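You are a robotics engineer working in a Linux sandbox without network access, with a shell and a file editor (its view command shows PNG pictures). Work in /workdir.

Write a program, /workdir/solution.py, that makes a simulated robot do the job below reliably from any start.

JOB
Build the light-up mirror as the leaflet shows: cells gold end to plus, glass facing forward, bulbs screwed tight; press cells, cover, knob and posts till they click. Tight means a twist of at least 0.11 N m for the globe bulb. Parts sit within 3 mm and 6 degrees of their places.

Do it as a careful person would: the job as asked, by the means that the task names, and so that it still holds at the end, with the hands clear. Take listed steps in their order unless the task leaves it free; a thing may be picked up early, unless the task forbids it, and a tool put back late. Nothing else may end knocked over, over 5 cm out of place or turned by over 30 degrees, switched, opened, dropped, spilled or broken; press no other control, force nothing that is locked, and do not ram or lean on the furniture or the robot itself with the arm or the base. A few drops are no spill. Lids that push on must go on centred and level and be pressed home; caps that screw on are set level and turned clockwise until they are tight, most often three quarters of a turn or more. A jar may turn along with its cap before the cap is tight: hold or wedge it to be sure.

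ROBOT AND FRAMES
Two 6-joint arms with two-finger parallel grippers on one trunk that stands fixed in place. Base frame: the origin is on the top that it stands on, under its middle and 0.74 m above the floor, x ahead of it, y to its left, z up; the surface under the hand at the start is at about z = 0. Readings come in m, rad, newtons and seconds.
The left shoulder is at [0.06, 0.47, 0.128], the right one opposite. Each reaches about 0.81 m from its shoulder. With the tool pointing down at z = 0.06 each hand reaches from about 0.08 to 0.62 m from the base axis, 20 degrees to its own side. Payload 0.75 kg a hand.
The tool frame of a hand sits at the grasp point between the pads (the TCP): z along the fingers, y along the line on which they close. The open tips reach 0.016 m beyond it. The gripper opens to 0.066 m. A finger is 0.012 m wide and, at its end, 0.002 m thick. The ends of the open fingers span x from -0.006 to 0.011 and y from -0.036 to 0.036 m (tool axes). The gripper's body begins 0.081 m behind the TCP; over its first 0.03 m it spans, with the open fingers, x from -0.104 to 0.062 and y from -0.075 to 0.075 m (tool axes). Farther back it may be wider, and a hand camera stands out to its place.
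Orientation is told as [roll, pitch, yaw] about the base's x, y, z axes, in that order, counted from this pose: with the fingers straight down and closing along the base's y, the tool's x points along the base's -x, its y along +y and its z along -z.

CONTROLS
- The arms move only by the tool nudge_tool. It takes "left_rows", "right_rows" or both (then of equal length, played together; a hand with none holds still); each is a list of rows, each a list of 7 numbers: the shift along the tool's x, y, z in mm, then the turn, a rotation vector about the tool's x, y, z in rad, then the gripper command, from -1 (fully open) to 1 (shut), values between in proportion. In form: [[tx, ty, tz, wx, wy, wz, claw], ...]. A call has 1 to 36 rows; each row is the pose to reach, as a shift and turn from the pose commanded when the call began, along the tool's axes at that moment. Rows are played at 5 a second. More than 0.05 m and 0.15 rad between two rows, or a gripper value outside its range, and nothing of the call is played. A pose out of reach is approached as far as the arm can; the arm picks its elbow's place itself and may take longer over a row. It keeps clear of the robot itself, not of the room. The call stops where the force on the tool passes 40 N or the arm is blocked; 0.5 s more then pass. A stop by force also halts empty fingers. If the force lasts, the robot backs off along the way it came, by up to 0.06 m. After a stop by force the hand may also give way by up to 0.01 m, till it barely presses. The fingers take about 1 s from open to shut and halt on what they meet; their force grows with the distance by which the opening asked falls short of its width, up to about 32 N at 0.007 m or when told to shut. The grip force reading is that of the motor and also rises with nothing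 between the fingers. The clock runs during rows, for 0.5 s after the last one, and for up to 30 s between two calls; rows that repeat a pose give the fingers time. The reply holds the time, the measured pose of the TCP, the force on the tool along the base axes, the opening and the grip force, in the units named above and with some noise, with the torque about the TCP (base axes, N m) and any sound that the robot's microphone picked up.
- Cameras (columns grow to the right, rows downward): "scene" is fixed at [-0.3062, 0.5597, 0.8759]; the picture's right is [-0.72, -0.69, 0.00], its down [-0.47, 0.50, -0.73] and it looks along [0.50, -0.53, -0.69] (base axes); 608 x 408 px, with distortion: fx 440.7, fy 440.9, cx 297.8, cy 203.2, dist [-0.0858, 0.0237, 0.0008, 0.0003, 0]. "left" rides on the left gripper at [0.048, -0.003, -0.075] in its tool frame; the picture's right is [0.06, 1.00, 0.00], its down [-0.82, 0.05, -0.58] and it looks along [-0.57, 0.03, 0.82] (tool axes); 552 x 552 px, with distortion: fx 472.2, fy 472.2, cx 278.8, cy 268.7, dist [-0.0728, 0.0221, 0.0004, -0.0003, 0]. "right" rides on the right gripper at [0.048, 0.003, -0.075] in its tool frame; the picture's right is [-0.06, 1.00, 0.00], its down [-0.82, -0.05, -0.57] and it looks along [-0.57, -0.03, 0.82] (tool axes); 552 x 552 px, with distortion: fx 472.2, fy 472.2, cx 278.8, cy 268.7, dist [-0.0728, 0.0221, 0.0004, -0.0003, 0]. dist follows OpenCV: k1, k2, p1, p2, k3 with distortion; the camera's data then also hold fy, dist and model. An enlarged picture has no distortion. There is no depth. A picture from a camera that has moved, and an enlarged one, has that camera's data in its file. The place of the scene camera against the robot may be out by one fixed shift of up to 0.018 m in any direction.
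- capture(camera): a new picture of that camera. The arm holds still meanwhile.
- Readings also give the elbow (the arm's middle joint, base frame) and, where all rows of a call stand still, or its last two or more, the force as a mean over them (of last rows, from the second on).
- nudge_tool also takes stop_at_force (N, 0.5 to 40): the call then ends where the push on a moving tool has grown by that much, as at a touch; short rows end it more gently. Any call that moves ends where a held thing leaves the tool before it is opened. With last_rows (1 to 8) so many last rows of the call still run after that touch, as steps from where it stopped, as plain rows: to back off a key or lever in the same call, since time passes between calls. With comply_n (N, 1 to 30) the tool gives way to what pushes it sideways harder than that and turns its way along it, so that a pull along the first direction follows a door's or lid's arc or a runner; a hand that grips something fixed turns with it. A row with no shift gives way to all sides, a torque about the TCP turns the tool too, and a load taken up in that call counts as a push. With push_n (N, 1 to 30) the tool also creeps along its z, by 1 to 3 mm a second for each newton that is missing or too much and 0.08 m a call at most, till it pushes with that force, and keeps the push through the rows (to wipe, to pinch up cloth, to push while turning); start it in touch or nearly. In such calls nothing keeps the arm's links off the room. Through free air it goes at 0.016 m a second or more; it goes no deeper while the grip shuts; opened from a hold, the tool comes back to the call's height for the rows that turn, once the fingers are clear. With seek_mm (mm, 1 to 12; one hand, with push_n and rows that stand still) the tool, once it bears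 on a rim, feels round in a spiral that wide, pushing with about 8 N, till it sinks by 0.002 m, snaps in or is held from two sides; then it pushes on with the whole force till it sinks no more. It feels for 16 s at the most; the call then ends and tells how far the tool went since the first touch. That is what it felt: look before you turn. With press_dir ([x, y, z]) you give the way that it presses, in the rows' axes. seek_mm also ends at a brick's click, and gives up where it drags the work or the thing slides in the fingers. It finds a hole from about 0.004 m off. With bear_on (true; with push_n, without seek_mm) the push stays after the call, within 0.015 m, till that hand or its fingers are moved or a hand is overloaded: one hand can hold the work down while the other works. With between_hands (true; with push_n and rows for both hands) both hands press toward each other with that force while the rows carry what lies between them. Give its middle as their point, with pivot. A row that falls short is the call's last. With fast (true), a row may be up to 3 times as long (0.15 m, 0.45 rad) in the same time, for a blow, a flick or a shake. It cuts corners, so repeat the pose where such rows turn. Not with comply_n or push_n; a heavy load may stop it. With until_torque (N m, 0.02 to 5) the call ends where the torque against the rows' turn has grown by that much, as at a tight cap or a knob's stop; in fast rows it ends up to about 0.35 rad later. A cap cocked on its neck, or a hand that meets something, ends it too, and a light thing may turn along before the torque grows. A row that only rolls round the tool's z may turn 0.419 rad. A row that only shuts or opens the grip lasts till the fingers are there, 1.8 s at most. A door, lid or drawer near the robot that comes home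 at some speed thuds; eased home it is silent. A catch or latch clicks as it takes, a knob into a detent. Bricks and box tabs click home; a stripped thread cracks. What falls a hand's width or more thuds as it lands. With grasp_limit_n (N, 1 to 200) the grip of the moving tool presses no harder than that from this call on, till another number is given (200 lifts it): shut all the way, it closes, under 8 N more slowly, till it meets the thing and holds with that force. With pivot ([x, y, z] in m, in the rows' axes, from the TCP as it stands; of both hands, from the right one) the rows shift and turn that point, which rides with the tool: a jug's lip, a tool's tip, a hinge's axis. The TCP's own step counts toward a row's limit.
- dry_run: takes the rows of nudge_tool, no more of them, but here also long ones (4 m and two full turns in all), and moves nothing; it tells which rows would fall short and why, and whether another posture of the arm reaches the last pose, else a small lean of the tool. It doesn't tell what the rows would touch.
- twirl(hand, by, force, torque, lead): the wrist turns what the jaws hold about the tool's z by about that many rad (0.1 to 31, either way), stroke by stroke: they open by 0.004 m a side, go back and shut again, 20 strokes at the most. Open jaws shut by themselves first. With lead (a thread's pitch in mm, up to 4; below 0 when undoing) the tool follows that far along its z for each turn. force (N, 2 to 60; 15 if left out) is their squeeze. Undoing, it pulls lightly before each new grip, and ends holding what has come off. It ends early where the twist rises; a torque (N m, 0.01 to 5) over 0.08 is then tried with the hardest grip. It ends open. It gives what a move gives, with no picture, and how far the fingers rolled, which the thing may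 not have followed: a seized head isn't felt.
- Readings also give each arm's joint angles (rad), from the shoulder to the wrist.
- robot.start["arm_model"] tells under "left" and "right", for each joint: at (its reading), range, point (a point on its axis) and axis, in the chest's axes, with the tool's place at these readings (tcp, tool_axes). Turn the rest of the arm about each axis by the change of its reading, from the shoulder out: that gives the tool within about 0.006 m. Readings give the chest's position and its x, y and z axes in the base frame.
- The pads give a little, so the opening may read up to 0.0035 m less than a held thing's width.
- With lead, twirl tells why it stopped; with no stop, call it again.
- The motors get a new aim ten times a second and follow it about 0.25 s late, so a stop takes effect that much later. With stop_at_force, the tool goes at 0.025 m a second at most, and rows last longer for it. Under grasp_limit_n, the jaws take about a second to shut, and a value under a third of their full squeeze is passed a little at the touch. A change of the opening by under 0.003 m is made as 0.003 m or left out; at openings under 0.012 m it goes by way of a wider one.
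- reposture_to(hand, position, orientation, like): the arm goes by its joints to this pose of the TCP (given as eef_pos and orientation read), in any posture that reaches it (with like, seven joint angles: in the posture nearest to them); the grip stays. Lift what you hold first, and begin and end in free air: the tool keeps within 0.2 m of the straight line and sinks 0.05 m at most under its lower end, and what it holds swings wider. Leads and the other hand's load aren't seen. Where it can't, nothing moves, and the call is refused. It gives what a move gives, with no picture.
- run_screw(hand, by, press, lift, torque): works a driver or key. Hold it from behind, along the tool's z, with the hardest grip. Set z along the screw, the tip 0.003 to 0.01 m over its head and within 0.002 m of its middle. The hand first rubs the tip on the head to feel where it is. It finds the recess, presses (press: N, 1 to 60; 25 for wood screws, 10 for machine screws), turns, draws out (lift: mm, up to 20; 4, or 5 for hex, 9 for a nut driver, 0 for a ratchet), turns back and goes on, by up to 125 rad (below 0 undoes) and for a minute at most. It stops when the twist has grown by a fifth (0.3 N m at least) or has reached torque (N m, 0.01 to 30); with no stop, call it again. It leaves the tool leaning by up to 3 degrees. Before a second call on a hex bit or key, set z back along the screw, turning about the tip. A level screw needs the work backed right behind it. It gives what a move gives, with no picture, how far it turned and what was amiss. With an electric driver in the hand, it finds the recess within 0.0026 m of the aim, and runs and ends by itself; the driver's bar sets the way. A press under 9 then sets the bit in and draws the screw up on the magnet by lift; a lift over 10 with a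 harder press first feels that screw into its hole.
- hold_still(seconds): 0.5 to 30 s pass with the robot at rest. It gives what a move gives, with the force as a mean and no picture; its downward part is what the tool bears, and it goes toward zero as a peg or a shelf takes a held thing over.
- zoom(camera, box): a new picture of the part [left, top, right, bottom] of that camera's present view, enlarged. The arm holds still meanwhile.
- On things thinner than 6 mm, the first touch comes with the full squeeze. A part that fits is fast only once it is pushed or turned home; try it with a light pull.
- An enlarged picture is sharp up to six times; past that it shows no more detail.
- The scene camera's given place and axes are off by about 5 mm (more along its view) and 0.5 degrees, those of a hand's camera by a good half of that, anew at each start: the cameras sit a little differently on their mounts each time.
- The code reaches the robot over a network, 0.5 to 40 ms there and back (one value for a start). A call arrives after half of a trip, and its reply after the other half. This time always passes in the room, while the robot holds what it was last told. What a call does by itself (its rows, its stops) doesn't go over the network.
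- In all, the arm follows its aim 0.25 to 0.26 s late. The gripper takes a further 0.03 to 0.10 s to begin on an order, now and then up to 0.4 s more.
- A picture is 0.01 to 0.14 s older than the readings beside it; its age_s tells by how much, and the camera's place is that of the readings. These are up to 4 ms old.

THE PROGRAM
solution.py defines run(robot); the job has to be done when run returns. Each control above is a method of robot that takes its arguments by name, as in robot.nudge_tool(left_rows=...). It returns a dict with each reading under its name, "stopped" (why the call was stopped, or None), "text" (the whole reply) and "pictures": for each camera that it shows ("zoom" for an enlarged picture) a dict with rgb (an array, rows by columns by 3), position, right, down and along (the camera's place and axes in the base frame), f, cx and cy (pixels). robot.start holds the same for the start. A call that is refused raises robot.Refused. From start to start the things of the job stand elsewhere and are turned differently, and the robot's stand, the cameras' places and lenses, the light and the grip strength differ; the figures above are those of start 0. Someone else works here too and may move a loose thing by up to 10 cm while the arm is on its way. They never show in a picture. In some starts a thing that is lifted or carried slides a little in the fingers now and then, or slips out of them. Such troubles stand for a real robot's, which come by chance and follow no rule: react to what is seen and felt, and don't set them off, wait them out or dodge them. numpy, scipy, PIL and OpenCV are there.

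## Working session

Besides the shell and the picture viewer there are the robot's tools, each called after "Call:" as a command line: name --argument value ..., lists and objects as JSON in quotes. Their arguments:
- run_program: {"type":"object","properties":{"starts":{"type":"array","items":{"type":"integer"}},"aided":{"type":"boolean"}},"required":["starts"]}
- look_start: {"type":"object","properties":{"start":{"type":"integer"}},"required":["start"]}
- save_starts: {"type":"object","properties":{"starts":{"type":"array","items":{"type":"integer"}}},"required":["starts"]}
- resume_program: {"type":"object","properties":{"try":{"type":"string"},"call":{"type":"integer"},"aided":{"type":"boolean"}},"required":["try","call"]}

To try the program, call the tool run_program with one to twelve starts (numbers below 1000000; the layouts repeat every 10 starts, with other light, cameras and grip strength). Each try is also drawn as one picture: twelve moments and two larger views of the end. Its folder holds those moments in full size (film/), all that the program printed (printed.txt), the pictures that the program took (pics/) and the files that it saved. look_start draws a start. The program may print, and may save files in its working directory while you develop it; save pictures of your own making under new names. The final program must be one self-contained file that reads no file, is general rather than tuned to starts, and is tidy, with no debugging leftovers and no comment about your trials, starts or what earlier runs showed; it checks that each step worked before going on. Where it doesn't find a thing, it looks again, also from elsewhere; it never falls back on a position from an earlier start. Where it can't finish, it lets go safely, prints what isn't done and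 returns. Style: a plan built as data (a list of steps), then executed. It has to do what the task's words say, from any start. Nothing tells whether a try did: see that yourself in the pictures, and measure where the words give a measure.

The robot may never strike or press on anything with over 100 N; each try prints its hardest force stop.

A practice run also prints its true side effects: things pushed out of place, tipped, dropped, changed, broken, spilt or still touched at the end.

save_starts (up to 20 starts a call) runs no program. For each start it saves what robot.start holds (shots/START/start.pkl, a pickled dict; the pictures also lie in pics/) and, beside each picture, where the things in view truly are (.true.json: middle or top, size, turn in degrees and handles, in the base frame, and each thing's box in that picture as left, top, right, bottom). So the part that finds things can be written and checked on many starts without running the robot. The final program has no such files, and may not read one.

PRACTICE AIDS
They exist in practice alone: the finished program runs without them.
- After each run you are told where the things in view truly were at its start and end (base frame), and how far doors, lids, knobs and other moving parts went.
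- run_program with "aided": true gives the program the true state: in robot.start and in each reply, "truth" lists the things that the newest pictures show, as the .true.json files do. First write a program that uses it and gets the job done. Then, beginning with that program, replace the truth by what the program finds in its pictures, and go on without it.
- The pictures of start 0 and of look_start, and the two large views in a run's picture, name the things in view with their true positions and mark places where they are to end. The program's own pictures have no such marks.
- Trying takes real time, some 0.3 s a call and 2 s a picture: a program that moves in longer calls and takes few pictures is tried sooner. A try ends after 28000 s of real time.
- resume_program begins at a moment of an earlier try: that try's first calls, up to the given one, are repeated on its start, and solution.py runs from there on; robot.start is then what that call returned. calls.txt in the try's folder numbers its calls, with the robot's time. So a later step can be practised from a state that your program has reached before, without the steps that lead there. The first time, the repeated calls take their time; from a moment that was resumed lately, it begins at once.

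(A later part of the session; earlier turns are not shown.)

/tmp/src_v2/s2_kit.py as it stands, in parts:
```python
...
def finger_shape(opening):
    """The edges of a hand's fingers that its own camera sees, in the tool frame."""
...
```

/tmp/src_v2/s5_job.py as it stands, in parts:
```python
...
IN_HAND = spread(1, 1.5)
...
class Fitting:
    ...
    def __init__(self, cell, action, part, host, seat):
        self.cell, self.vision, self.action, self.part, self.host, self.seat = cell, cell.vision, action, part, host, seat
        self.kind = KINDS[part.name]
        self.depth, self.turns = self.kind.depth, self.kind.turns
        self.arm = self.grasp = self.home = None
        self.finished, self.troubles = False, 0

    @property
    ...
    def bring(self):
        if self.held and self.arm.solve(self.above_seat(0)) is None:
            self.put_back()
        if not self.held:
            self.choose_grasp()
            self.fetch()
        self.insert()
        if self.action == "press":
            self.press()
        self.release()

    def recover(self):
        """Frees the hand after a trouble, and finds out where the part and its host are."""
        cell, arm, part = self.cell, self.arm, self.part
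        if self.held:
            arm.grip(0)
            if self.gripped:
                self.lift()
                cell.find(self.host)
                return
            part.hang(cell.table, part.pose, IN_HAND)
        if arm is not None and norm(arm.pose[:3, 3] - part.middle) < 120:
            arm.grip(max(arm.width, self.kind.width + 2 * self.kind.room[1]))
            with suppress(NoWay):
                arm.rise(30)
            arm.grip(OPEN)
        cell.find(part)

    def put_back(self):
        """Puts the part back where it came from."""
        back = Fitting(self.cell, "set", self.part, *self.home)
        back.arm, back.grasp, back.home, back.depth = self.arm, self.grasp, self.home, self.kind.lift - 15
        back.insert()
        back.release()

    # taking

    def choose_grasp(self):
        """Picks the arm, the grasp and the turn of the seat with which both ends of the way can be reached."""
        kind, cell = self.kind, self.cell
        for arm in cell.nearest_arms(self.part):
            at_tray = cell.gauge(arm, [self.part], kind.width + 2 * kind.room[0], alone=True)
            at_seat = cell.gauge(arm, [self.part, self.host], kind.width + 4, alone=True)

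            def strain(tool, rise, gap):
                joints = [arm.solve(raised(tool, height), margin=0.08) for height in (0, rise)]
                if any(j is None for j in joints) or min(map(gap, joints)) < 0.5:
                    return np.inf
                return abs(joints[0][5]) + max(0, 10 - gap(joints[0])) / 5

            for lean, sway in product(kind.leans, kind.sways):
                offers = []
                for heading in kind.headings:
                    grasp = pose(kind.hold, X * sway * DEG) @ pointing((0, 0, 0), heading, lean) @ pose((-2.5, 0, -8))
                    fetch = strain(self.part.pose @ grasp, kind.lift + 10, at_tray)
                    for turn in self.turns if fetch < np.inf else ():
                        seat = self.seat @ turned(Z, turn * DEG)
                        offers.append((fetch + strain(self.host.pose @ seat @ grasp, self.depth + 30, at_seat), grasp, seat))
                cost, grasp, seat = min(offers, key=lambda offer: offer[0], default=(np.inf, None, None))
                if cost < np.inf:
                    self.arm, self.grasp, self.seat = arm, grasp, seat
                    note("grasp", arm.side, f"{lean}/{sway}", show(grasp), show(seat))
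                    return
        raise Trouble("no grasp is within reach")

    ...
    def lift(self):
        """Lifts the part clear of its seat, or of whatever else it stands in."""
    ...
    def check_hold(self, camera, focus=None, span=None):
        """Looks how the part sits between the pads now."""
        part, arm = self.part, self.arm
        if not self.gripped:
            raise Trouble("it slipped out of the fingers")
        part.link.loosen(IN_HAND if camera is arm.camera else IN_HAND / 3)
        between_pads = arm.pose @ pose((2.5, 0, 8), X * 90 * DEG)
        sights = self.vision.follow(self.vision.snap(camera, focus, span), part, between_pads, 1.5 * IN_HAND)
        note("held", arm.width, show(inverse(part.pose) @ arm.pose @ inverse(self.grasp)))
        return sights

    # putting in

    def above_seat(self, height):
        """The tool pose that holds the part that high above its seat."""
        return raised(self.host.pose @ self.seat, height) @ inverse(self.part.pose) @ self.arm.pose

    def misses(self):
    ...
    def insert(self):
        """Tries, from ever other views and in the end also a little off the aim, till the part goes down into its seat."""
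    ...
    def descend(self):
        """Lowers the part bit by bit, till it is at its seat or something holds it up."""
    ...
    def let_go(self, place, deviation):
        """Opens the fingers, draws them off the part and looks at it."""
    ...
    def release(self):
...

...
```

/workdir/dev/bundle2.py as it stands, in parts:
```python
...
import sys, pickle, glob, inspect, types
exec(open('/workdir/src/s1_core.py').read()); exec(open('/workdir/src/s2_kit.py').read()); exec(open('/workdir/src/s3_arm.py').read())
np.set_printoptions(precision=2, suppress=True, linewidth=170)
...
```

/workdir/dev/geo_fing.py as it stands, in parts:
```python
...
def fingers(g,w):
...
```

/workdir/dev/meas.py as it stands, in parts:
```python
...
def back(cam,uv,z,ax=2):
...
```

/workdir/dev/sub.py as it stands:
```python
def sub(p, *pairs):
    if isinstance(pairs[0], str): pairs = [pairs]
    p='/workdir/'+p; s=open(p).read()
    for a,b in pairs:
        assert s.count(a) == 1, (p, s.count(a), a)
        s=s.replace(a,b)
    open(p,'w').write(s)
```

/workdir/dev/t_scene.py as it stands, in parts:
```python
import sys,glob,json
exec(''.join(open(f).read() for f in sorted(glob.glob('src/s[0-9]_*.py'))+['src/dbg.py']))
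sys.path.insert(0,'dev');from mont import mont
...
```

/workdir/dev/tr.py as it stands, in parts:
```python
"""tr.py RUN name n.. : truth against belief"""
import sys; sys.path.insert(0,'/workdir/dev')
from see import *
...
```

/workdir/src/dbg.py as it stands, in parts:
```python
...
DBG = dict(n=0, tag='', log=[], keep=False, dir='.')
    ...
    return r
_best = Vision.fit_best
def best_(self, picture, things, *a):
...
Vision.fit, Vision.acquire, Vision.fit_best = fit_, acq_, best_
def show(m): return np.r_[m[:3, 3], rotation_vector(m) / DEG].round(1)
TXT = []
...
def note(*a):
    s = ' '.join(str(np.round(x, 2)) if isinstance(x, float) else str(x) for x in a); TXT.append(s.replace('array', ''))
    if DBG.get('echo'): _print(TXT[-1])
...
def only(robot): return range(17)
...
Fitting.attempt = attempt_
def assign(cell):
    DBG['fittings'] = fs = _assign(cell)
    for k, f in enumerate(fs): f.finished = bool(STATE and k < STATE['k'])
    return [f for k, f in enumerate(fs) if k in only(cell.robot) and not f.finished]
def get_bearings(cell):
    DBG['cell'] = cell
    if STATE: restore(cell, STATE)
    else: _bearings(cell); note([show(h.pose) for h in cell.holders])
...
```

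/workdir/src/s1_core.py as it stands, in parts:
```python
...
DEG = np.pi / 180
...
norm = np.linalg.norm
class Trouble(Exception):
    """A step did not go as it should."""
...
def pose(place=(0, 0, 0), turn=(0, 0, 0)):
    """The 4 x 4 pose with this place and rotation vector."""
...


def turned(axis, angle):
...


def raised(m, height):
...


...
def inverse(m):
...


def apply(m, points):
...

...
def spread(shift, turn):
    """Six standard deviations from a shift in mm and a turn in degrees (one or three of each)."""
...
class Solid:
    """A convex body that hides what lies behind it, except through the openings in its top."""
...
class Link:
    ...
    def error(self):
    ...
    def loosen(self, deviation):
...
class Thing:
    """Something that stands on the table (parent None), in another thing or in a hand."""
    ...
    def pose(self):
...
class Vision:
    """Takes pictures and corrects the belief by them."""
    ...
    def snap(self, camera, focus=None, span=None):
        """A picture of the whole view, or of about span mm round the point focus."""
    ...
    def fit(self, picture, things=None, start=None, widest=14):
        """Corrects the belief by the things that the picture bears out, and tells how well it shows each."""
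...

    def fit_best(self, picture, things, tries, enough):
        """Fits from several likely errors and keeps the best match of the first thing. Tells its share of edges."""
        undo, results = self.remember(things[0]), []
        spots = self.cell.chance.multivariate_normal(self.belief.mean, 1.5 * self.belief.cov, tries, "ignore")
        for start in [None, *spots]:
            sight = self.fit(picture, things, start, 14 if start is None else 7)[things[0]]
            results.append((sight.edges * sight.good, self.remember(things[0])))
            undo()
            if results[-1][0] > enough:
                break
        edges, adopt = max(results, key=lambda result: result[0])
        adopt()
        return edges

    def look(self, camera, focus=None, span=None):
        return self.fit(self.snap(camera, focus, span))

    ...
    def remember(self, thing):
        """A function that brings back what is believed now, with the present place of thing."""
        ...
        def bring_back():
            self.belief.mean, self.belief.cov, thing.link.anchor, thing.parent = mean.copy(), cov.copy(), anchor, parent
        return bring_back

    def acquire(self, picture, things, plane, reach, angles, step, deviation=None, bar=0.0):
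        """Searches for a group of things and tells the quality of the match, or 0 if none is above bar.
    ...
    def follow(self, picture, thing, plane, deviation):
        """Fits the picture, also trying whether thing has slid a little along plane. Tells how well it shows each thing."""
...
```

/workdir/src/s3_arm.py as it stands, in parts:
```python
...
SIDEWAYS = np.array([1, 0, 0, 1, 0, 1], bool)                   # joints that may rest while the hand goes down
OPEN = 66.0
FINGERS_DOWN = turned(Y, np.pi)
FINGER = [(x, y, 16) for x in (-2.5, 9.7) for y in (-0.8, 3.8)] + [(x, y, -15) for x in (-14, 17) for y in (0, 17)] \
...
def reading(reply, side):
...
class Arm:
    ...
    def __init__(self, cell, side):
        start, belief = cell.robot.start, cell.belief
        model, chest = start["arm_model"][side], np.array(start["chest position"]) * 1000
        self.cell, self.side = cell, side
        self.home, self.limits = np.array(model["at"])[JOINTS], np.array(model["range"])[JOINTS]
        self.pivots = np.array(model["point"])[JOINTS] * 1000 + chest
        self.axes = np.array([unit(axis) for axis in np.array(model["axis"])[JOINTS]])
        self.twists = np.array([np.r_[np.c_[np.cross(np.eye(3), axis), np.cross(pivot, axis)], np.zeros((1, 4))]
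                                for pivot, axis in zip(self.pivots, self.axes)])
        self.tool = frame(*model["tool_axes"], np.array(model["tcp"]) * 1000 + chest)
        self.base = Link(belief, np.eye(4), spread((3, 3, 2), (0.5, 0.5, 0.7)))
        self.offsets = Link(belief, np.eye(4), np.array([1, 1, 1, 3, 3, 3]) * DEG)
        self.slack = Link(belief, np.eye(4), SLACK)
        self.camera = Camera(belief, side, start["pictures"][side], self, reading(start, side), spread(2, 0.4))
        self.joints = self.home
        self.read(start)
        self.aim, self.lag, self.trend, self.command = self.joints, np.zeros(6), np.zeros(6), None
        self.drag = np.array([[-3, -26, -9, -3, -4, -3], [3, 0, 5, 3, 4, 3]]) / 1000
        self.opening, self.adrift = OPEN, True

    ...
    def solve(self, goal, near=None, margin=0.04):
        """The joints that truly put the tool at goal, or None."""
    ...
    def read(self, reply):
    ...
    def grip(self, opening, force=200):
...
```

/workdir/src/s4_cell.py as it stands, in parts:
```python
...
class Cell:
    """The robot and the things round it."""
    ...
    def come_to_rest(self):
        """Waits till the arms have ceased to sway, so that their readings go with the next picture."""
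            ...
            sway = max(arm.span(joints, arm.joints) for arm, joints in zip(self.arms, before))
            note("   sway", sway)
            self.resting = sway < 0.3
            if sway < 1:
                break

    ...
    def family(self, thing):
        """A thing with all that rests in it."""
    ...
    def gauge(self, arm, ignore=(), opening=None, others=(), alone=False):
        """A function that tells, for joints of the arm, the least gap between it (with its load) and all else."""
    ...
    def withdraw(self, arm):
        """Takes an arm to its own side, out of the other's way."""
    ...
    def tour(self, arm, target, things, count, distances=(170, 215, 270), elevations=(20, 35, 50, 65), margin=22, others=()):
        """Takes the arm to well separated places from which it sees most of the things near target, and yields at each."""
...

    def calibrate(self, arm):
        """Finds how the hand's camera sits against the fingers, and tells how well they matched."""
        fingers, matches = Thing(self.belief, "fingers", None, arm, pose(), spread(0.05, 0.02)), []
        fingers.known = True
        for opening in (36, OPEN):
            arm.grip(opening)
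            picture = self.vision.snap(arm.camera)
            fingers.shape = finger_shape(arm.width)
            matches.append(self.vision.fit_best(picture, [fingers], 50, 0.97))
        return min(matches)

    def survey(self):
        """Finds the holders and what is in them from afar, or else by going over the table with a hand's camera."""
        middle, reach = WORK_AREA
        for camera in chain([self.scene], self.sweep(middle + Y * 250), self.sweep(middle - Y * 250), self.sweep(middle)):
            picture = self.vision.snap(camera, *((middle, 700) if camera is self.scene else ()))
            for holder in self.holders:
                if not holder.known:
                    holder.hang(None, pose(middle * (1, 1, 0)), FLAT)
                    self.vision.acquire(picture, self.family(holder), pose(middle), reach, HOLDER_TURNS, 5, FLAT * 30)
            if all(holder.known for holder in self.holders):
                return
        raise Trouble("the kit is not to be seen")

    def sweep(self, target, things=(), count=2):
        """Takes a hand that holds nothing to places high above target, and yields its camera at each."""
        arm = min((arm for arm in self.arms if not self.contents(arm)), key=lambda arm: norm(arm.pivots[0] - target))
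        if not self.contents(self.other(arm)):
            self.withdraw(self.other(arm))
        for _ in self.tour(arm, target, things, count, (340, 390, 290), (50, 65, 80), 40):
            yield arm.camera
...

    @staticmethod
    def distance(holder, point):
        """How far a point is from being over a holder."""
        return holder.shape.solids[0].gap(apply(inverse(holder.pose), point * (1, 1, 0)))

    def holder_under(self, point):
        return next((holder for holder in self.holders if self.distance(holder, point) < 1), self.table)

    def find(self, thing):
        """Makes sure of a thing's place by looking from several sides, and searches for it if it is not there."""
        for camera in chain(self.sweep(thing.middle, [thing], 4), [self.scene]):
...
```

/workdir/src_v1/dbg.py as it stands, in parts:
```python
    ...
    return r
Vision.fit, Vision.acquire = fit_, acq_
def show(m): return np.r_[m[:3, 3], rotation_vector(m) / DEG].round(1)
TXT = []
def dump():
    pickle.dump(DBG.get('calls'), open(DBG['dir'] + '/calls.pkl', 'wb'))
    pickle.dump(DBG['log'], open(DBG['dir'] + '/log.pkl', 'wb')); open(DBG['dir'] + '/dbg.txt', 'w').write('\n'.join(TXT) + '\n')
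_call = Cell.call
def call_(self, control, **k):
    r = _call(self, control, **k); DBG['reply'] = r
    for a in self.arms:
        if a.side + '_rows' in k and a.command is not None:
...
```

```bash
cd /workdir; cat > /tmp/e2.py <<'E'
import sys,re; sys.path.insert(0,'/workdir/dev')
from sub import sub
f='src/s1_core.py'
s=open('/workdir/'+f).read()
a=s.index('    def fit_best('); b=s.index('    def look(self')
open('/workdir/'+f,'w').write(s[:a]+s[b:])
f='src/s4_cell.py'
s=open('/workdir/'+f).read()
a=s.index('    def calibrate('); b=s.index('    def survey(')
open('/workdir/'+f,'w').write(s[:a]+'''    def calibrate(self, arm):
        """Finds how the hand's camera sits against the fingers: the best match from many first guesses."""
        views, results = [], []
        for opening in (36, OPEN):
            arm.grip(opening)
            picture = self.vision.snap(arm.camera)
            views.append((picture, Thing(self.belief, "fingers", finger_shape(arm.width), arm, pose(), spread(0.05, 0.02))))
            views[-1][1].known = True
        undo = self.vision.remember(arm.camera)
        for _ in range(80):
            guess = self.belief.mean.copy()
            guess[arm.camera.link.at] = self.chance.normal(0, MOUNT * 1.2)
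            sights = [self.vision.fit(picture, [fingers], start, 7)[fingers] for (picture, fingers), start in zip(views, (guess, None))]
            results.append((sum(sight.edges for sight in sights), self.vision.remember(arm.camera)))
            note(DBG.setdefault("cal", []).append((results[-1][0], arm.camera.link.error[:3].copy())))
            undo()
        max(results, key=lambda result: result[0])[1]()
        note("calibration", calsum())

    def pin(self, picture, holder):
        """Fits a picture of a holder, and searches if the nearest match is poor. Tells how well it matches."""
        undo = self.vision.remember(holder)
        sight = self.vision.fit(picture)[holder]
        if sight.edges < 0.8:
            undo()
            self.vision.acquire(picture, self.family(holder), holder.pose, 70, np.arange(-12, 13, 3) * DEG, 3)
            sight = self.vision.fit(picture)[holder]
        return sight.edges

'''+s[b:])
sub('src/s3_arm.py','reading(start, side), spread(2, 0.4))','reading(start, side), MOUNT)')
sub('src/s3_arm.py','''OPEN = 66.0
''','''MOUNT = spread((2.3, 2.3, 3.5), 0.4)                            # how far a hand's camera may be from its given place
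OPEN = 66.0
''')
f='src/s5_job.py'
s=open('/workdir/'+f).read()
a=s.index('def get_bearings('); b=s.index('def assign(')
open('/workdir/'+f,'w').write(s[:a]+'''def learn(cell, arm):
    """Lets a hand learn its errors by seeing the holders from several sides. Tells how well the views agree."""
    plinth, *trays = cell.holders
    tray, matches = min(trays, key=lambda t: norm(t.pose[:3, 3] - arm.pivots[0])), []
    cell.calibrate(arm)
    for holder, count, distances in ((plinth, 1, (330, 290)), (plinth, 3, (230, 280)), (tray, 2, (310, 360))):
        for _ in cell.tour(arm, apply(holder.pose, Z * 30), [holder], count, distances, (45, 60, 75), 45):
            matches.append(cell.pin(cell.vision.snap(arm.camera), holder))
    note("learnt", arm.side, np.array(matches), arm.offsets.error / DEG, arm.base.error, arm.camera.link.error * (1, 1, 1, 57, 57, 57))
    cell.withdraw(arm)
    return np.mean(sorted(matches)[:3])


def get_bearings(cell):
    """Finds the holders, and has each arm learn its errors."""
    plinth = cell.holders[0]
    cell.survey()
    leaflet = [(x, y, z) for x, z in ((160, 0), (400, 0), (400, 275), (285, 275)) for y in (-220, 220)]
    cell.backdrop = [(plinth.pose, Solid(leaflet))]
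    for arm in cell.arms:
        for needed in (0.7, 0.65, 0):
            undo = cell.vision.remember(plinth)
            if learn(cell, arm) > needed:
                break
            undo()


'''+s[b:])
sub('src/s1_core.py','''            self.belief.mean, self.belief.cov, thing.link.anchor, thing.parent = mean.copy(), cov.copy(), anchor, parent
''','''            self.belief.mean[:len(mean)], self.belief.cov[:len(mean), :len(mean)] = mean, cov
            thing.link.anchor, thing.parent = anchor, parent
''')
f='src/dbg.py'
s=open('/workdir/'+f).read()
a=s.index('_best = Vision'); b=s.index('def show(')
open('/workdir/'+f,'w').write(s[:a]+'''Vision.fit, Vision.acquire = fit_, acq_
_cal = Cell.calibrate
def cal_(self, arm):
    DBG['in'] = True; _cal(self, arm); DBG['in'] = False
Cell.calibrate = cal_
def calsum():
    c = sorted(DBG.pop('cal'), key=lambda r: -r[0]); best = c[0]
    other = next((r for r in c if norm(r[1] - best[1]) > 1.5), c[-1])
    return f"{best[0]:.2f} {best[1].round(1)} x{sum(norm(r[1] - best[1]) < 0.7 for r in c)} next {other[0]:.2f} {other[1].round(1)}"
'''+s[b:])
sub(f,'''    s = ' '.join(str(np''','''    if a == (None,): return
    s = ' '.join(str(np''')
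sub(f,"if a == (None,): return","if len(a) == 1 and a[0] is None: return")
E
python /tmp/e2.py; grep -n "belief.mean = \|belief.cov = " src/s*.py; cat src/only.py; cat dev/t_fake.py | head -60
```

```text
src/s1_core.py:288:        belief.mean, belief.cov = np.pad(belief.mean, (0, 6)), np.pad(belief.cov, (0, 6))
src/s1_core.py:442:        self.belief.mean = prior + cov @ (pull + total @ (self.belief.mean - prior))
src/s1_core.py:493:            self.belief.mean = (prior if start is None else start).copy()
src/s1_core.py:497:                self.belief.cov = cov
src/s1_core.py:500:            self.belief.mean = prior.copy()
src/s1_core.py:569:        mean, self.belief.mean = self.belief.mean, prior
def only(robot):
    return range(17) if robot.start['pictures']['scene']['position'][1] > 0 else range(4, 17)
# kinematic dry run without pictures: checks reach, routes and grasps
exec(open('dev/t_scene.py').read().split("if __name__")[0])
import json
class Ideal(Fake):
    def __init__(s,n): super().__init__(n);s.state={k:v for k,v in s.start.items()};s.state.update(stopped=None,text='');s.cmd={};s.rows=0
    def _set(s,side,m):
        a=[a for a in s.cell.arms if a.side==side][0];q=a._invert(m,a.joints if a.command is None else a.aim);assert q is not None
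        s.cmd[side]=m;q=q-a.lag;m=a._chain(q)[0];r=(m@FINGERS_DOWN)[:3,:3]
        s.state[side+'_eef_pos']=m[:3,3]/1000;s.state[side+'_orientation']=[np.arctan2(r[2,1],r[2,2]),-np.arcsin(r[2,0]),np.arctan2(r[1,0],r[0,0])];s.state[side+'_joint angles']=np.insert(q,2,0)
    def reposture_to(s,hand,position,orientation,like): s._set(hand,reading({hand+'_eef_pos':position,hand+'_orientation':orientation},hand));return dict(s.state)
    Refused=ValueError
    def twirl(s,**k): return dict(s.state,stopped='tight')
    def nudge_tool(s,**k):
        for side in('left','right'):
            if side+'_rows' in k:
                r=k[side+'_rows'][-1];s.rows+=len(k[side+'_rows'])+2.5;s.state['clock']=s.rows/5
                if side in s.cmd: s._set(side,s.cmd[side]@pose(r[:3],r[3:6]))
                s.state[side+'_width']=max((1-r[6])*.033,s.hold if r[6]==1 else 0)
        return dict(s.state,stopped='torque' if 'until_torque' in k else None)
def only(robot): return range(17)
Vision.snap=lambda s,*a,**k:None
Vision.fit=lambda s,*a,**k:defaultdict(lambda:Sight(100,1,1))
def acq(s,p,things,*a,**k):
    if not things[0].known:
        t=json.load(open(f'shots/{N}/pics/000_scene.true.json'));t=t if isinstance(t,list) else t['things'];nm={'bulb tray':'bulb holder','frame tray':'frame holder'}.get(things[0].name)
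        x=[x for x in t if x['name']==nm]
        things[0].hang(None,pose((x[0]['centre'][0]*1000,x[0]['centre'][1]*1000,0),Z*(x[0]['yaw']+90)*DEG) if x else pose((176,0,0)),FLAT)
    for t in things: t.known=True
    return True
Vision.acquire=acq
Fitting.press=lambda s:s.cell.heard.append('snap')
Vision.follow=lambda s,*a,**k:defaultdict(lambda:Sight(100,1,1))
_ci=Cell.__init__
def ci(s,robot):
    _ci(s,robot);robot.robot.cell=s
    for a in s.arms: s.belief.mean[a.offsets.at]=np.random.default_rng(N+len(a.side)).normal(0,1,6)*np.array([1,1,1,3,3,3])*DEG*ERR
Cell.__init__=ci
_fi=Fitting.attempt
def fi(s): s.cell.robot.robot.hold=s.kind.width/1000;_fi(s)
Fitting.attempt=fi
DBG['dir']='/tmp';ERR=float(sys.argv[1])
for N in map(int,sys.argv[2:]):
    TXT.clear();r=Ideal(N);r.hold=0;run(r);_print(N,r.state['clock'],[' '.join(l.split()[1:3]) for l in TXT if l.startswith('grasp')])
```

```bash
cd /workdir; cat > /tmp/e3.py <<'E'
import sys,re; sys.path.insert(0,'/workdir/dev')
from sub import sub
sub('src/s1_core.py','''            self.belief.mean[:len(mean)], self.belief.cov[:len(mean), :len(mean)] = mean, cov
            thing.link.anchor, thing.parent = anchor, parent
''','''            self.belief.mean, self.belief.cov, thing.link.anchor, thing.parent = mean.copy(), cov.copy(), anchor, parent
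''')
sub('src/s3_arm.py','''        self.joints = self.home
''','''        self.fingers = Thing(belief, "fingers", None, self, pose(), spread(0.05, 0.02))
        self.joints, self.fingers.known = self.home, True
''')
f='src/s4_cell.py'
s=open('/workdir/'+f).read()
a=s.index('        views, results = [], []'); b=s.index('        max(results, key=lambda result: result[0])[1]()')
open('/workdir/'+f,'w').write(s[:a]+'''        views, results, fingers = [], [], arm.fingers
        for opening in (36, OPEN):
            arm.grip(opening)
            views.append((self.vision.snap(arm.camera), finger_shape(arm.width)))
        undo = self.vision.remember(fingers)
        for _ in range(80):
            guess, match = self.belief.mean.copy(), 0
            guess[arm.camera.link.at] = self.chance.normal(0, MOUNT * 1.2)
            for picture, shape in views:
                fingers.shape = shape
                match += self.vision.fit(picture, [fingers], guess, 7)[fingers].edges
                guess = None
            results.append((match, self.vision.remember(fingers)))
            note(DBG.setdefault("cal", []).append((match, arm.camera.link.error[:3].copy())))
            undo()
'''+s[b:])
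sub('dev/t_fake.py',"    Refused=ValueError\n","    Refused=ValueError\n    def hold_still(s,**k): return dict(s.state)\n")
sub('dev/t_fake.py',"def only(robot): return range(17)\n","def only(robot): return range(17)\nCell.calibrate=lambda s,a:None\n")
E
python /tmp/e3.py; export OMP_NUM_THREADS=1 OPENBLAS_NUM_THREADS=1; time python dev/t_fake.py 1 3; echo 'def only(robot): return ()' > /tmp/x.py; sh build.sh src/dbg.py /tmp/x.py
```

```text
the mirror is built
real 15 pics 0
3 867.5 ['right 0/0', 'right 0/0', 'right 0/0', 'right 0/0', 'left 20/0', 'left 0/0', 'left 18/0', 'left 0/0', 'right 28/0', 'right 10/0', 'right 0/0', 'right 0/0', 'left -15/0']
real	0m16.436s
user	0m15.870s
sys	0m0.508s
```

Call:
run_program --starts '[6,9,22,23,28,14]'

```text
start 6: the program ran to its end; ended at 126 s after 55 calls; force stops 0; side effects: none; picture: runs/023_start6/film.png
truly, at the start (base frame, m): mirror panel middle [0.147, 0.334, 0.066], turned 20.0 degrees; bulb rail middle [0.189, 0.217, 0.04], turned 20.0 degrees; round magnifier middle [0.168, 0.275, 0.055], turned 20.0 degrees; blue cell middle [0.168, -0.198, 0.031], turned -94.0 degrees; blue cell middle [0.162, -0.284, 0.031], turned -94.0 degrees; battery cover middle [0.093, -0.201, 0.033], turned -94.0 degrees; dimmer knob middle [0.087, -0.29, 0.031], turned -94.0 degrees; grooved post middle [0.088, 0.247, 0.084], turned -70.0 degrees; grooved post middle [0.248, 0.304, 0.084], turned -70.0 degrees; globe bulb middle [0.226, -0.205, 0.035], turned -94.0 degrees; globe bulb middle [0.221, -0.285, 0.035], turned -94.0 degrees; globe bulb middle [0.286, -0.209, 0.035], turned -94.0 degrees; globe bulb middle [0.28, -0.289, 0.035], turned -94.0 degrees; bulb holder middle [0.179, -0.242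, 0.014], turned -94.0 degrees; frame holder middle [0.168, 0.275, 0.012], turned -70.0 degrees; mirror leaflet middle [0.446, 0.006, 0.133], turned -90.0 degrees
truly, at the end (base frame, m): mirror panel middle [0.147, 0.334, 0.066], turned 20.0 degrees; bulb rail middle [0.189, 0.217, 0.04], turned 20.0 degrees; round magnifier middle [0.168, 0.275, 0.055], turned 20.0 degrees; blue cell middle [0.168, -0.198, 0.031], turned -94.0 degrees; blue cell middle [0.162, -0.284, 0.031], turned -94.0 degrees; battery cover middle [0.093, -0.201, 0.033], turned -94.0 degrees; dimmer knob middle [0.087, -0.29, 0.031], turned -94.0 degrees; grooved post middle [0.088, 0.247, 0.084], turned -70.0 degrees; grooved post middle [0.248, 0.304, 0.084], turned -70.0 degrees; globe bulb middle [0.226, -0.205, 0.035], turned -94.0 degrees; globe bulb middle [0.221, -0.285, 0.035], turned -94.0 degrees; globe bulb middle [0.286, -0.209, 0.035], turned -94.0 degrees; globe bulb middle [0.28, -0.289, 0.035], turned -94.0 degrees; frame holder middle [0.168, 0.275, 0.012], turned -70.0 degrees; bulb holder middle [0.179, -0.242, 0.014], turned -94.0 degrees
the mirror is built
real 198 pics 17

start 9: the program ran to its end; ended at 132 s after 56 calls; force stops 0; side effects: none; picture: runs/023_start9/film.png
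truly, at the start (base frame, m): mirror panel middle [0.158, 0.306, 0.066], turned -7.0 degrees; bulb rail middle [0.143, 0.183, 0.04], turned -7.0 degrees; round magnifier middle [0.151, 0.244, 0.055], turned -7.0 degrees; blue cell middle [0.168, -0.224, 0.031], turned -90.0 degrees; blue cell middle [0.168, -0.31, 0.031], turned -90.0 degrees; battery cover middle [0.094, -0.231, 0.033], turned -90.0 degrees; dimmer knob middle [0.093, -0.321, 0.031], turned -90.0 degrees; grooved post middle [0.066, 0.254, 0.084], turned -97.0 degrees; grooved post middle [0.235, 0.234, 0.084], turned -97.0 degrees; globe bulb middle [0.227, -0.227, 0.035], turned -90.0 degrees; globe bulb middle [0.226, -0.307, 0.035], turned -90.0 degrees; globe bulb middle [0.287, -0.228, 0.035], turned -90.0 degrees; globe bulb middle [0.286, -0.308, 0.035], turned -90.0 degrees; bulb holder middle [0.182, -0.267, 0.014], turned -90.0 degrees; frame holder middle [0.151, 0.244, 0.012], turned -97.0 degrees
truly, at the end (base frame, m): mirror panel middle [0.158, 0.306, 0.066], turned -7.0 degrees; bulb rail middle [0.143, 0.183, 0.04], turned -7.0 degrees; round magnifier middle [0.151, 0.244, 0.055], turned -7.0 degrees; blue cell middle [0.168, -0.224, 0.031], turned -90.0 degrees; blue cell middle [0.168, -0.31, 0.031], turned -90.0 degrees; battery cover middle [0.094, -0.231, 0.033], turned -90.0 degrees; dimmer knob middle [0.093, -0.321, 0.031], turned -90.0 degrees; grooved post middle [0.066, 0.254, 0.084], turned -97.0 degrees; grooved post middle [0.235, 0.234, 0.084], turned -97.0 degrees; globe bulb middle [0.227, -0.227, 0.035], turned -90.0 degrees; globe bulb middle [0.226, -0.307, 0.035], turned -90.0 degrees; globe bulb middle [0.287, -0.228, 0.035], turned -90.0 degrees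; globe bulb middle [0.286, -0.308, 0.035], turned -90.0 degrees; bulb holder middle [0.182, -0.267, 0.014], turned -90.0 degrees; frame holder middle [0.151, 0.244, 0.012], turned -97.0 degrees
the mirror is built
real 217 pics 19

start 22: the program ran to its end; ended at 130 s after 55 calls; force stops 0; side effects: none; picture: runs/023_start22/film.png
truly, at the start (base frame, m): mirror panel middle [0.184, 0.314, 0.066], turned -6.0 degrees; bulb rail middle [0.171, 0.19, 0.04], turned -6.0 degrees; round magnifier middle [0.178, 0.252, 0.055], turned -6.0 degrees; blue cell middle [0.166, -0.229, 0.031], turned -90.0 degrees; blue cell middle [0.165, -0.315, 0.031], turned -90.0 degrees; battery cover middle [0.091, -0.237, 0.033], turned -90.0 degrees; dimmer knob middle [0.091, -0.327, 0.031], turned -90.0 degrees; grooved post middle [0.093, 0.261, 0.084], turned -96.0 degrees; grooved post middle [0.262, 0.243, 0.084], turned -96.0 degrees; globe bulb middle [0.224, -0.233, 0.035], turned -90.0 degrees; globe bulb middle [0.224, -0.313, 0.035], turned -90.0 degrees; globe bulb middle [0.284, -0.233, 0.035], turned -90.0 degrees; globe bulb middle [0.284, -0.313, 0.035], turned -90.0 degrees; bulb holder middle [0.179, -0.272, 0.014], turned -90.0 degrees; frame holder middle [0.178, 0.252, 0.012], turned -96.0 degrees; mirror leaflet middle [0.446, 0.0, 0.133], turned -90.0 degrees
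truly, at the end (base frame, m): mirror panel middle [0.184, 0.314, 0.066], turned -6.0 degrees; bulb rail middle [0.171, 0.19, 0.04], turned -6.0 degrees; round magnifier middle [0.178, 0.252, 0.055], turned -6.0 degrees; blue cell middle [0.166, -0.229, 0.031], turned -90.0 degrees; blue cell middle [0.165, -0.315, 0.031], turned -90.0 degrees; battery cover middle [0.091, -0.237, 0.033], turned -90.0 degrees; dimmer knob middle [0.091, -0.327, 0.031], turned -90.0 degrees; grooved post middle [0.093, 0.261, 0.084], turned -96.0 degrees; grooved post middle [0.262, 0.243, 0.084], turned -96.0 degrees; globe bulb middle [0.224, -0.233, 0.035], turned -90.0 degrees; globe bulb middle [0.224, -0.313, 0.035], turned -90.0 degrees; globe bulb middle [0.284, -0.233, 0.035], turned -90.0 degrees; globe bulb middle [0.284, -0.313, 0.035], turned -90.0 degrees; bulb holder middle [0.179, -0.272, 0.014], turned -90.0 degrees; frame holder middle [0.178, 0.252, 0.012], turned -96.0 degrees
the mirror is built
real 210 pics 19

start 23: the program ran to its end; ended at 123 s after 53 calls; force stops 0; side effects: none; picture: runs/023_start23/film.png
truly, at the start (base frame, m): mirror panel middle [0.147, 0.311, 0.066], turned 2.0 degrees; bulb rail middle [0.151, 0.187, 0.04], turned 2.0 degrees; round magnifier middle [0.149, 0.249, 0.055], turned 2.0 degrees; blue cell middle [0.163, -0.211, 0.031], turned -96.0 degrees; blue cell middle [0.154, -0.297, 0.031], turned -96.0 degrees; battery cover middle [0.088, -0.212, 0.033], turned -96.0 degrees; dimmer knob middle [0.078, -0.301, 0.031], turned -96.0 degrees; grooved post middle [0.064, 0.246, 0.084], turned -88.0 degrees; grooved post middle [0.234, 0.251, 0.084], turned -88.0 degrees; globe bulb middle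 [0.22, -0.22, 0.035], turned -96.0 degrees; globe bulb middle [0.212, -0.3, 0.035], turned -96.0 degrees; globe bulb middle [0.28, -0.227, 0.035], turned -96.0 degrees; globe bulb middle [0.272, -0.306, 0.035], turned -96.0 degrees; bulb holder middle [0.172, -0.256, 0.014], turned -96.0 degrees; frame holder middle [0.149, 0.249, 0.012], turned -88.0 degrees
truly, at the end (base frame, m): mirror panel middle [0.147, 0.311, 0.066], turned 2.0 degrees; bulb rail middle [0.151, 0.187, 0.04], turned 2.0 degrees; round magnifier middle [0.149, 0.249, 0.055], turned 2.0 degrees; blue cell middle [0.163, -0.211, 0.031], turned -96.0 degrees; blue cell middle [0.154, -0.297, 0.031], turned -96.0 degrees; battery cover middle [0.088, -0.212, 0.033], turned -96.0 degrees; dimmer knob middle [0.078, -0.301, 0.031], turned -96.0 degrees; grooved post middle [0.064, 0.246, 0.084], turned -88.0 degrees; grooved post middle [0.234, 0.251, 0.084], turned -88.0 degrees; globe bulb middle [0.22, -0.22, 0.035], turned -96.0 degrees; globe bulb middle [0.212, -0.3, 0.035], turned -96.0 degrees; globe bulb middle [0.28, -0.227, 0.035], turned -96.0 degrees; globe bulb middle [0.272, -0.306, 0.035], turned -96.0 degrees; bulb holder middle [0.172, -0.256, 0.014], turned -96.0 degrees; frame holder middle [0.149, 0.249, 0.012], turned -88.0 degrees
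the mirror is built
real 195 pics 17

start 28: the program ran to its end; ended at 124 s after 55 calls; force stops 0; side effects: none; picture: runs/023_start28/film.png
truly, at the start (base frame, m): mirror panel middle [0.183, 0.333, 0.066], turned -2.0 degrees; bulb rail middle [0.178, 0.209, 0.04], turned -2.0 degrees; round magnifier middle [0.18, 0.271, 0.055], turned -2.0 degrees; blue cell middle [0.163, -0.231, 0.031], turned -89.0 degrees; blue cell middle [0.165, -0.317, 0.031], turned -89.0 degrees; battery cover middle [0.089, -0.24, 0.033], turned -89.0 degrees; dimmer knob middle [0.091, -0.33, 0.031], turned -89.0 degrees; grooved post middle [0.096, 0.274, 0.084], turned -92.0 degrees; grooved post middle [0.265, 0.268, 0.084], turned -92.0 degrees; globe bulb middle [0.222, -0.232, 0.035], turned -89.0 degrees; globe bulb middle [0.224, -0.312, 0.035], turned -89.0 degrees; globe bulb middle [0.282, -0.231, 0.035], turned -89.0 degrees; globe bulb middle [0.284, -0.311, 0.035], turned -89.0 degrees; bulb holder middle [0.178, -0.273, 0.014], turned -89.0 degrees; frame holder middle [0.18, 0.271, 0.012], turned -92.0 degrees
truly, at the end (base frame, m): mirror panel middle [0.183, 0.333, 0.066], turned -2.0 degrees; bulb rail middle [0.178, 0.209, 0.04], turned -2.0 degrees; round magnifier middle [0.18, 0.271, 0.055], turned -2.0 degrees; blue cell middle [0.163, -0.231, 0.031], turned -89.0 degrees; blue cell middle [0.165, -0.317, 0.031], turned -89.0 degrees; battery cover middle [0.089, -0.24, 0.033], turned -89.0 degrees; dimmer knob middle [0.091, -0.33, 0.031], turned -89.0 degrees; grooved post middle [0.096, 0.274, 0.084], turned -92.0 degrees; grooved post middle [0.265, 0.268, 0.084], turned -92.0 degrees; globe bulb middle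 [0.222, -0.232, 0.035], turned -89.0 degrees; globe bulb middle [0.224, -0.312, 0.035], turned -89.0 degrees; globe bulb middle [0.282, -0.231, 0.035], turned -89.0 degrees; globe bulb middle [0.284, -0.311, 0.035], turned -89.0 degrees; bulb holder middle [0.178, -0.273, 0.014], turned -89.0 degrees; frame holder middle [0.18, 0.271, 0.012], turned -92.0 degrees
the mirror is built
real 193 pics 19

start 14: the program ran to its end; ended at 129 s after 60 calls; force stops 0; side effects: none; picture: runs/023_start14/film.png
truly, at the start (base frame, m): mirror panel middle [0.146, 0.301, 0.066], turned -4.0 degrees; bulb rail middle [0.137, 0.177, 0.04], turned -4.0 degrees; round magnifier middle [0.141, 0.239, 0.055], turned -4.0 degrees; blue cell middle [0.169, -0.218, 0.031], turned -95.0 degrees; blue cell middle [0.162, -0.303, 0.031], turned -95.0 degrees; battery cover middle [0.094, -0.219, 0.033], turned -95.0 degrees; dimmer knob middle [0.087, -0.309, 0.031], turned -95.0 degrees; grooved post middle [0.057, 0.245, 0.084], turned -94.0 degrees; grooved post middle [0.226, 0.233, 0.084], turned -94.0 degrees; globe bulb middle [0.227, -0.225, 0.035], turned -95.0 degrees; globe bulb middle [0.22, -0.305, 0.035], turned -95.0 degrees; globe bulb middle [0.287, -0.23, 0.035], turned -95.0 degrees; globe bulb middle [0.28, -0.31, 0.035], turned -95.0 degrees; mirror leaflet middle [0.435, -0.001, 0.133], turned -90.0 degrees; mirror plinth middle [0.176, 0.0, 0.021], turned -90.0 degrees; frame holder middle [0.141, 0.239, 0.012], turned -94.0 degrees
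truly, at the end (base frame, m): mirror panel middle [0.146, 0.301, 0.066], turned -4.0 degrees; bulb rail middle [0.137, 0.177, 0.04], turned -4.0 degrees; round magnifier middle [0.141, 0.239, 0.055], turned -4.0 degrees; blue cell middle [0.169, -0.218, 0.031], turned -95.0 degrees; blue cell middle [0.162, -0.303, 0.031], turned -95.0 degrees; battery cover middle [0.094, -0.219, 0.033], turned -95.0 degrees; dimmer knob middle [0.087, -0.309, 0.031], turned -95.0 degrees; grooved post middle [0.057, 0.245, 0.084], turned -94.0 degrees; grooved post middle [0.226, 0.233, 0.084], turned -94.0 degrees; globe bulb middle [0.227, -0.225, 0.035], turned -95.0 degrees; globe bulb middle [0.22, -0.305, 0.035], turned -95.0 degrees; globe bulb middle [0.287, -0.23, 0.035], turned -95.0 degrees; globe bulb middle [0.28, -0.31, 0.035], turned -95.0 degrees; bulb holder middle [0.179, -0.262, 0.014], turned -95.0 degrees; frame holder middle [0.141, 0.239, 0.012], turned -94.0 degrees
the mirror is built
real 210 pics 17
```

```bash
cd /workdir; for d in runs/023*; do grep -h 'calibration\|learnt' $d/dbg.txt | sed 's/  */ /g' | cut -c1-125; done; cat runs/023*/dbg.txt | grep sway | awk '{print $2}' | sort -n | awk '{a[NR]=$1} END{print NR, a[int(NR*.25)],a[int(NR*.5)],a[int(NR*.75)],a[int(NR*.9)],a[NR]}'
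```

```text
calibration 2.00 [ 0.5 -0.9 2.7] x33 next 1.65 [ 0.7 3.1 -1.5]
learnt left [0.91 0.86 0.89 0.89 0.92 0.98] [-0.17 0.18 -0.08 -0.12 1.04 5.35] [ 0.16 -1.05 -0.04 -0. -0. -0. ] [ 0.69 -1.13 
calibration 2.00 [ 4.6 5.3 -1.7] x4 next 1.65 [ 3.8 -2.3 6.8]
learnt right [0.89 0.87 0.83 0.9 1. 0.93] [ 1.66 0.63 -0.15 -5.71 -1.61 1.87] [-1.25 2.07 -3.04 -0. -0.01 0.01] [ 4.3 5.31 -1
calibration 2.00 [ 2.1 2. -0.6] x31 next 1.51 [-0.8 -2.2 12.9]
learnt left [0.89 0.8 0.85 0.73 0.95 0.98] [-0.26 -0.14 0.5 0. 1.31 1.42] [ 0.55 -0.11 0.71 0. -0. -0. ] [ 2.31 1.68 -0.52 0.
calibration 2.00 [-1.6 1.3 -7.4] x12 next 1.55 [ -1.2 3.8 -10.3]
learnt right [0.8 0.88 0.89 0.91 1. 0.9 ] [-0.46 -0.28 -0.58 2.77 1.94 -4.37] [ 0.91 -3.39 -0.5 0. 0.01 -0. ] [-1.83 0.96 -7.
calibration 2.00 [ 4.4 0.9 -3.1] x6 next 1.59 [ 8. -2.3 10.7]
learnt left [0.84 0.86 0.88 0.87 0.84 1. ] [ 0.26 0.33 -0.41 -0.3 2.24 -2.41] [-0.11 0.98 -0.53 -0. -0. -0. ] [ 4.64 0.51 -3.
calibration 2.00 [-0. 2. -0.1] x29 next 1.64 [ 3.9 -2. 14.1]
learnt right [0.88 0.86 0.83 0.87 1. 1. ] [ 0.54 0.21 0.22 -0.56 -1.04 1.21] [-1.12 0.64 0.08 -0. -0. -0. ] [-0.25 1.65 -0.07
calibration 2.00 [-3.3 3. -3.7] x11 next 1.52 [-3.2 -1.1 1. ]
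learnt left [0.9 0.89 0.9 0.9 0.96 1. ] [ 0.06 -0.32 -0.46 -1.86 1.69 0.09] [ 0.89 -0.45 -1.11 0. 0.01 -0.01] [-3.14 2.66 -3.
calibration 2.00 [ 2.5 2.2 -2.9] x25 next 1.45 [ 2.2 -2.1 2. ]
learnt right [0.9 0.89 0.86 0.87 1. 0.98] [ 1.18 0.13 0.21 -2.14 -3.47 -2.35] [-1.17 0.05 0.1 -0. -0. 0. ] [ 2.25 1.8 -2.89 -
calibration 2.00 [-2. -0.1 -5.2] x9 next 1.60 [-6.2 -3.6 9.6]
learnt left [0.92 0.87 0.87 0.86 1. 1. ] [ 0.47 0.29 -0.17 -1.78 -2.61 -2.39] [-0.58 -0.91 -0.36 0. -0. -0. ] [-1.68 -0.59 -5
calibration 2.00 [-1. 4.1 -2.6] x10 next 1.64 [-4.3 0.7 10.3]
learnt right [0.9 0.88 0.86 0.9 1. 0.93] [-1.25 0.01 0.24 2.76 0.62 1.18] [ 2.24 -0.85 0.92 0. 0. 0.01] [-1.36 3.81 -2.56 -0.
calibration 2.00 [-2.7 -1. -4.6] x8 next 1.57 [-3.2 -3.4 8. ]
learnt left [0.92 0.87 0.9 0.88 0.91 1. ] [ 1.23 0.12 0.33 -6.1 -0.79 -0.8 ] [-0.42 -1.72 -1.21 0. -0. -0.01] [-2.58 -1.52 -4
calibration 2.00 [-0.8 5.5 -5.9] x8 next 1.73 [-4.1 2. 7.1]
learnt right [0.91 0.9 0.89 0.9 1. 0.96] [-0.55 0.04 0.41 0.19 0.49 2.71] [ 1.11 2.06 0.05 -0. -0. 0.01] [-1.09 5.3 -5.89 -0.
111 0.26 0.39 0.66 1.13 3.95
```

```bash
cd /workdir; cat > /tmp/e4.py <<'E'
import sys,re; sys.path.insert(0,'/workdir/dev')
from sub import sub
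f='src/s4_cell.py'
sub(f,"        for _ in range(80):\n            guess","        while len(results) < 300 and not any(match > 1.95 for match, _ in results):\n            guess")
sub(f,'''            note("   sway", sway)
''','')
sub(f,'''            self.resting = sway < 0.3
            if sway < 1:''','''            self.resting = sway < 0.45
            if sway < 1.2:''')
f='src/s5_job.py'
sub(f,'''        if self.held and self.arm.solve(self.above_seat(0)) is None:
            self.put_back()
''','''        if self.held and not self.choose_seat():
            self.put_back()
''')
sub(f,'''        self.finished, self.troubles = False, 0
''','''        self.finished, self.upright, self.troubles = False, True, 0
''')
sub(f,'''        back.insert()
        back.release()
''','''        back.choose_seat()
        try:
            back.insert()
        except NoWay:
            raise
        except Trouble:
            back.descend()
        back.let_go(self.part.pose, IN_HAND)
''')
sub(f,'''    def choose_grasp(self):
''','''    @staticmethod
    def strain(arm, tool, rise, gap):
        """How awkward it is for an arm to come down by rise to that pose of its tool."""
        joints = [arm.solve(raised(tool, height), margin=0.08) for height in (0, rise)]
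        if any(j is None for j in joints) or min(map(gap, joints)) < 0.5:
            return np.inf
        return abs(joints[0][5]) + max(0, 10 - gap(joints[0])) / 5

    def choose_grasp(self):
''')
sub(f,'''
            def strain(tool, rise, gap):
                joints = [arm.solve(raised(tool, height), margin=0.08) for height in (0, rise)]
                if any(j is None for j in joints) or min(map(gap, joints)) < 0.5:
                    return np.inf
                return abs(joints[0][5]) + max(0, 10 - gap(joints[0])) / 5

''','''            strain = partial(self.strain, arm)
''')
sub(f,"self.arm, self.grasp, self.seat = arm, grasp, seat\n","self.arm, self.grasp, self.seat, self.upright = arm, grasp, seat, True\n")
sub(f,'''        part.link.loosen(IN_HAND if camera is arm.camera else IN_HAND / 3)
        between_pads = arm.pose @ pose((2.5, 0, 8), X * 90 * DEG)
        sights = self.vision.follow(self.vision.snap(camera, focus, span), part, between_pads, 1.5 * IN_HAND)
''','''        part.link.loosen(IN_HAND if camera is arm.camera else IN_HAND / 3)
        picture, between_pads = self.vision.snap(camera, focus, span), arm.pose @ pose((2.5, 0, 8), X * 90 * DEG)
        if camera is arm.camera:
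            sights = self.vision.fit(picture)
        else:
            sights = self.vision.follow(picture, part, between_pads, 1.5 * IN_HAND)
''')
sub(f,'''        """The tool pose that holds the part that high above its seat."""
        return raised(self.host.pose @ self.seat, height) @ inverse(self.part.pose) @ self.arm.pose
''','''        """The tool pose that holds the part that high above its seat: upright, or else with the hand as it took it."""
        tool = inverse(self.part.pose) @ self.arm.pose
        if not self.upright:
            misses = apply(self.grasp @ inverse(tool), self.kind.marks) - self.kind.marks
            tool = pose(-np.r_[misses[:, :2].mean(0), misses[:, 2].min()]) @ self.grasp
        return raised(self.host.pose @ self.seat, height) @ tool

    def choose_seat(self):
        """Finds a turn of the seat that can be reached with the part as it sits in the fingers now."""
        gap, seat = self.cell.gauge(self.arm, [self.part, self.host], alone=True), self.seat
        for self.upright, turn in product((True, False), self.turns):
            self.seat = seat @ turned(Z, turn * DEG)
            if self.strain(self.arm, self.above_seat(0), self.depth + 25, lambda joints: gap(joints) + 2) < np.inf:
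                return True
        self.seat = seat
        return False
''')
sub(f,'''            self.lift()
        raise Trouble("it would not go in")''','''            self.lift()
            if not self.choose_seat():
                break
        raise Trouble("it would not go in")''')
E
python /tmp/e4.py; export OMP_NUM_THREADS=1 OPENBLAS_NUM_THREADS=1; time python dev/t_fake.py 1 3;  sh build.sh src/dbg.py
```

```text
the mirror is built
real 23 pics 0
3 867.3 ['right 0/0', 'right 0/0', 'right 0/0', 'right 0/0', 'left 20/0', 'left 0/0', 'left 18/0', 'left 0/0', 'right 28/0', 'right 10/0', 'right 0/0', 'right 0/0', 'left -15/0']
real	0m23.805s
user	0m23.029s
sys	0m0.709s
```

```bash
cd /workdir; df -h . | tail -1; du -sh runs runs/020_start5
```

```text
/dev/vda        252G  3.5G   78G   5% /
1.5G	runs
```

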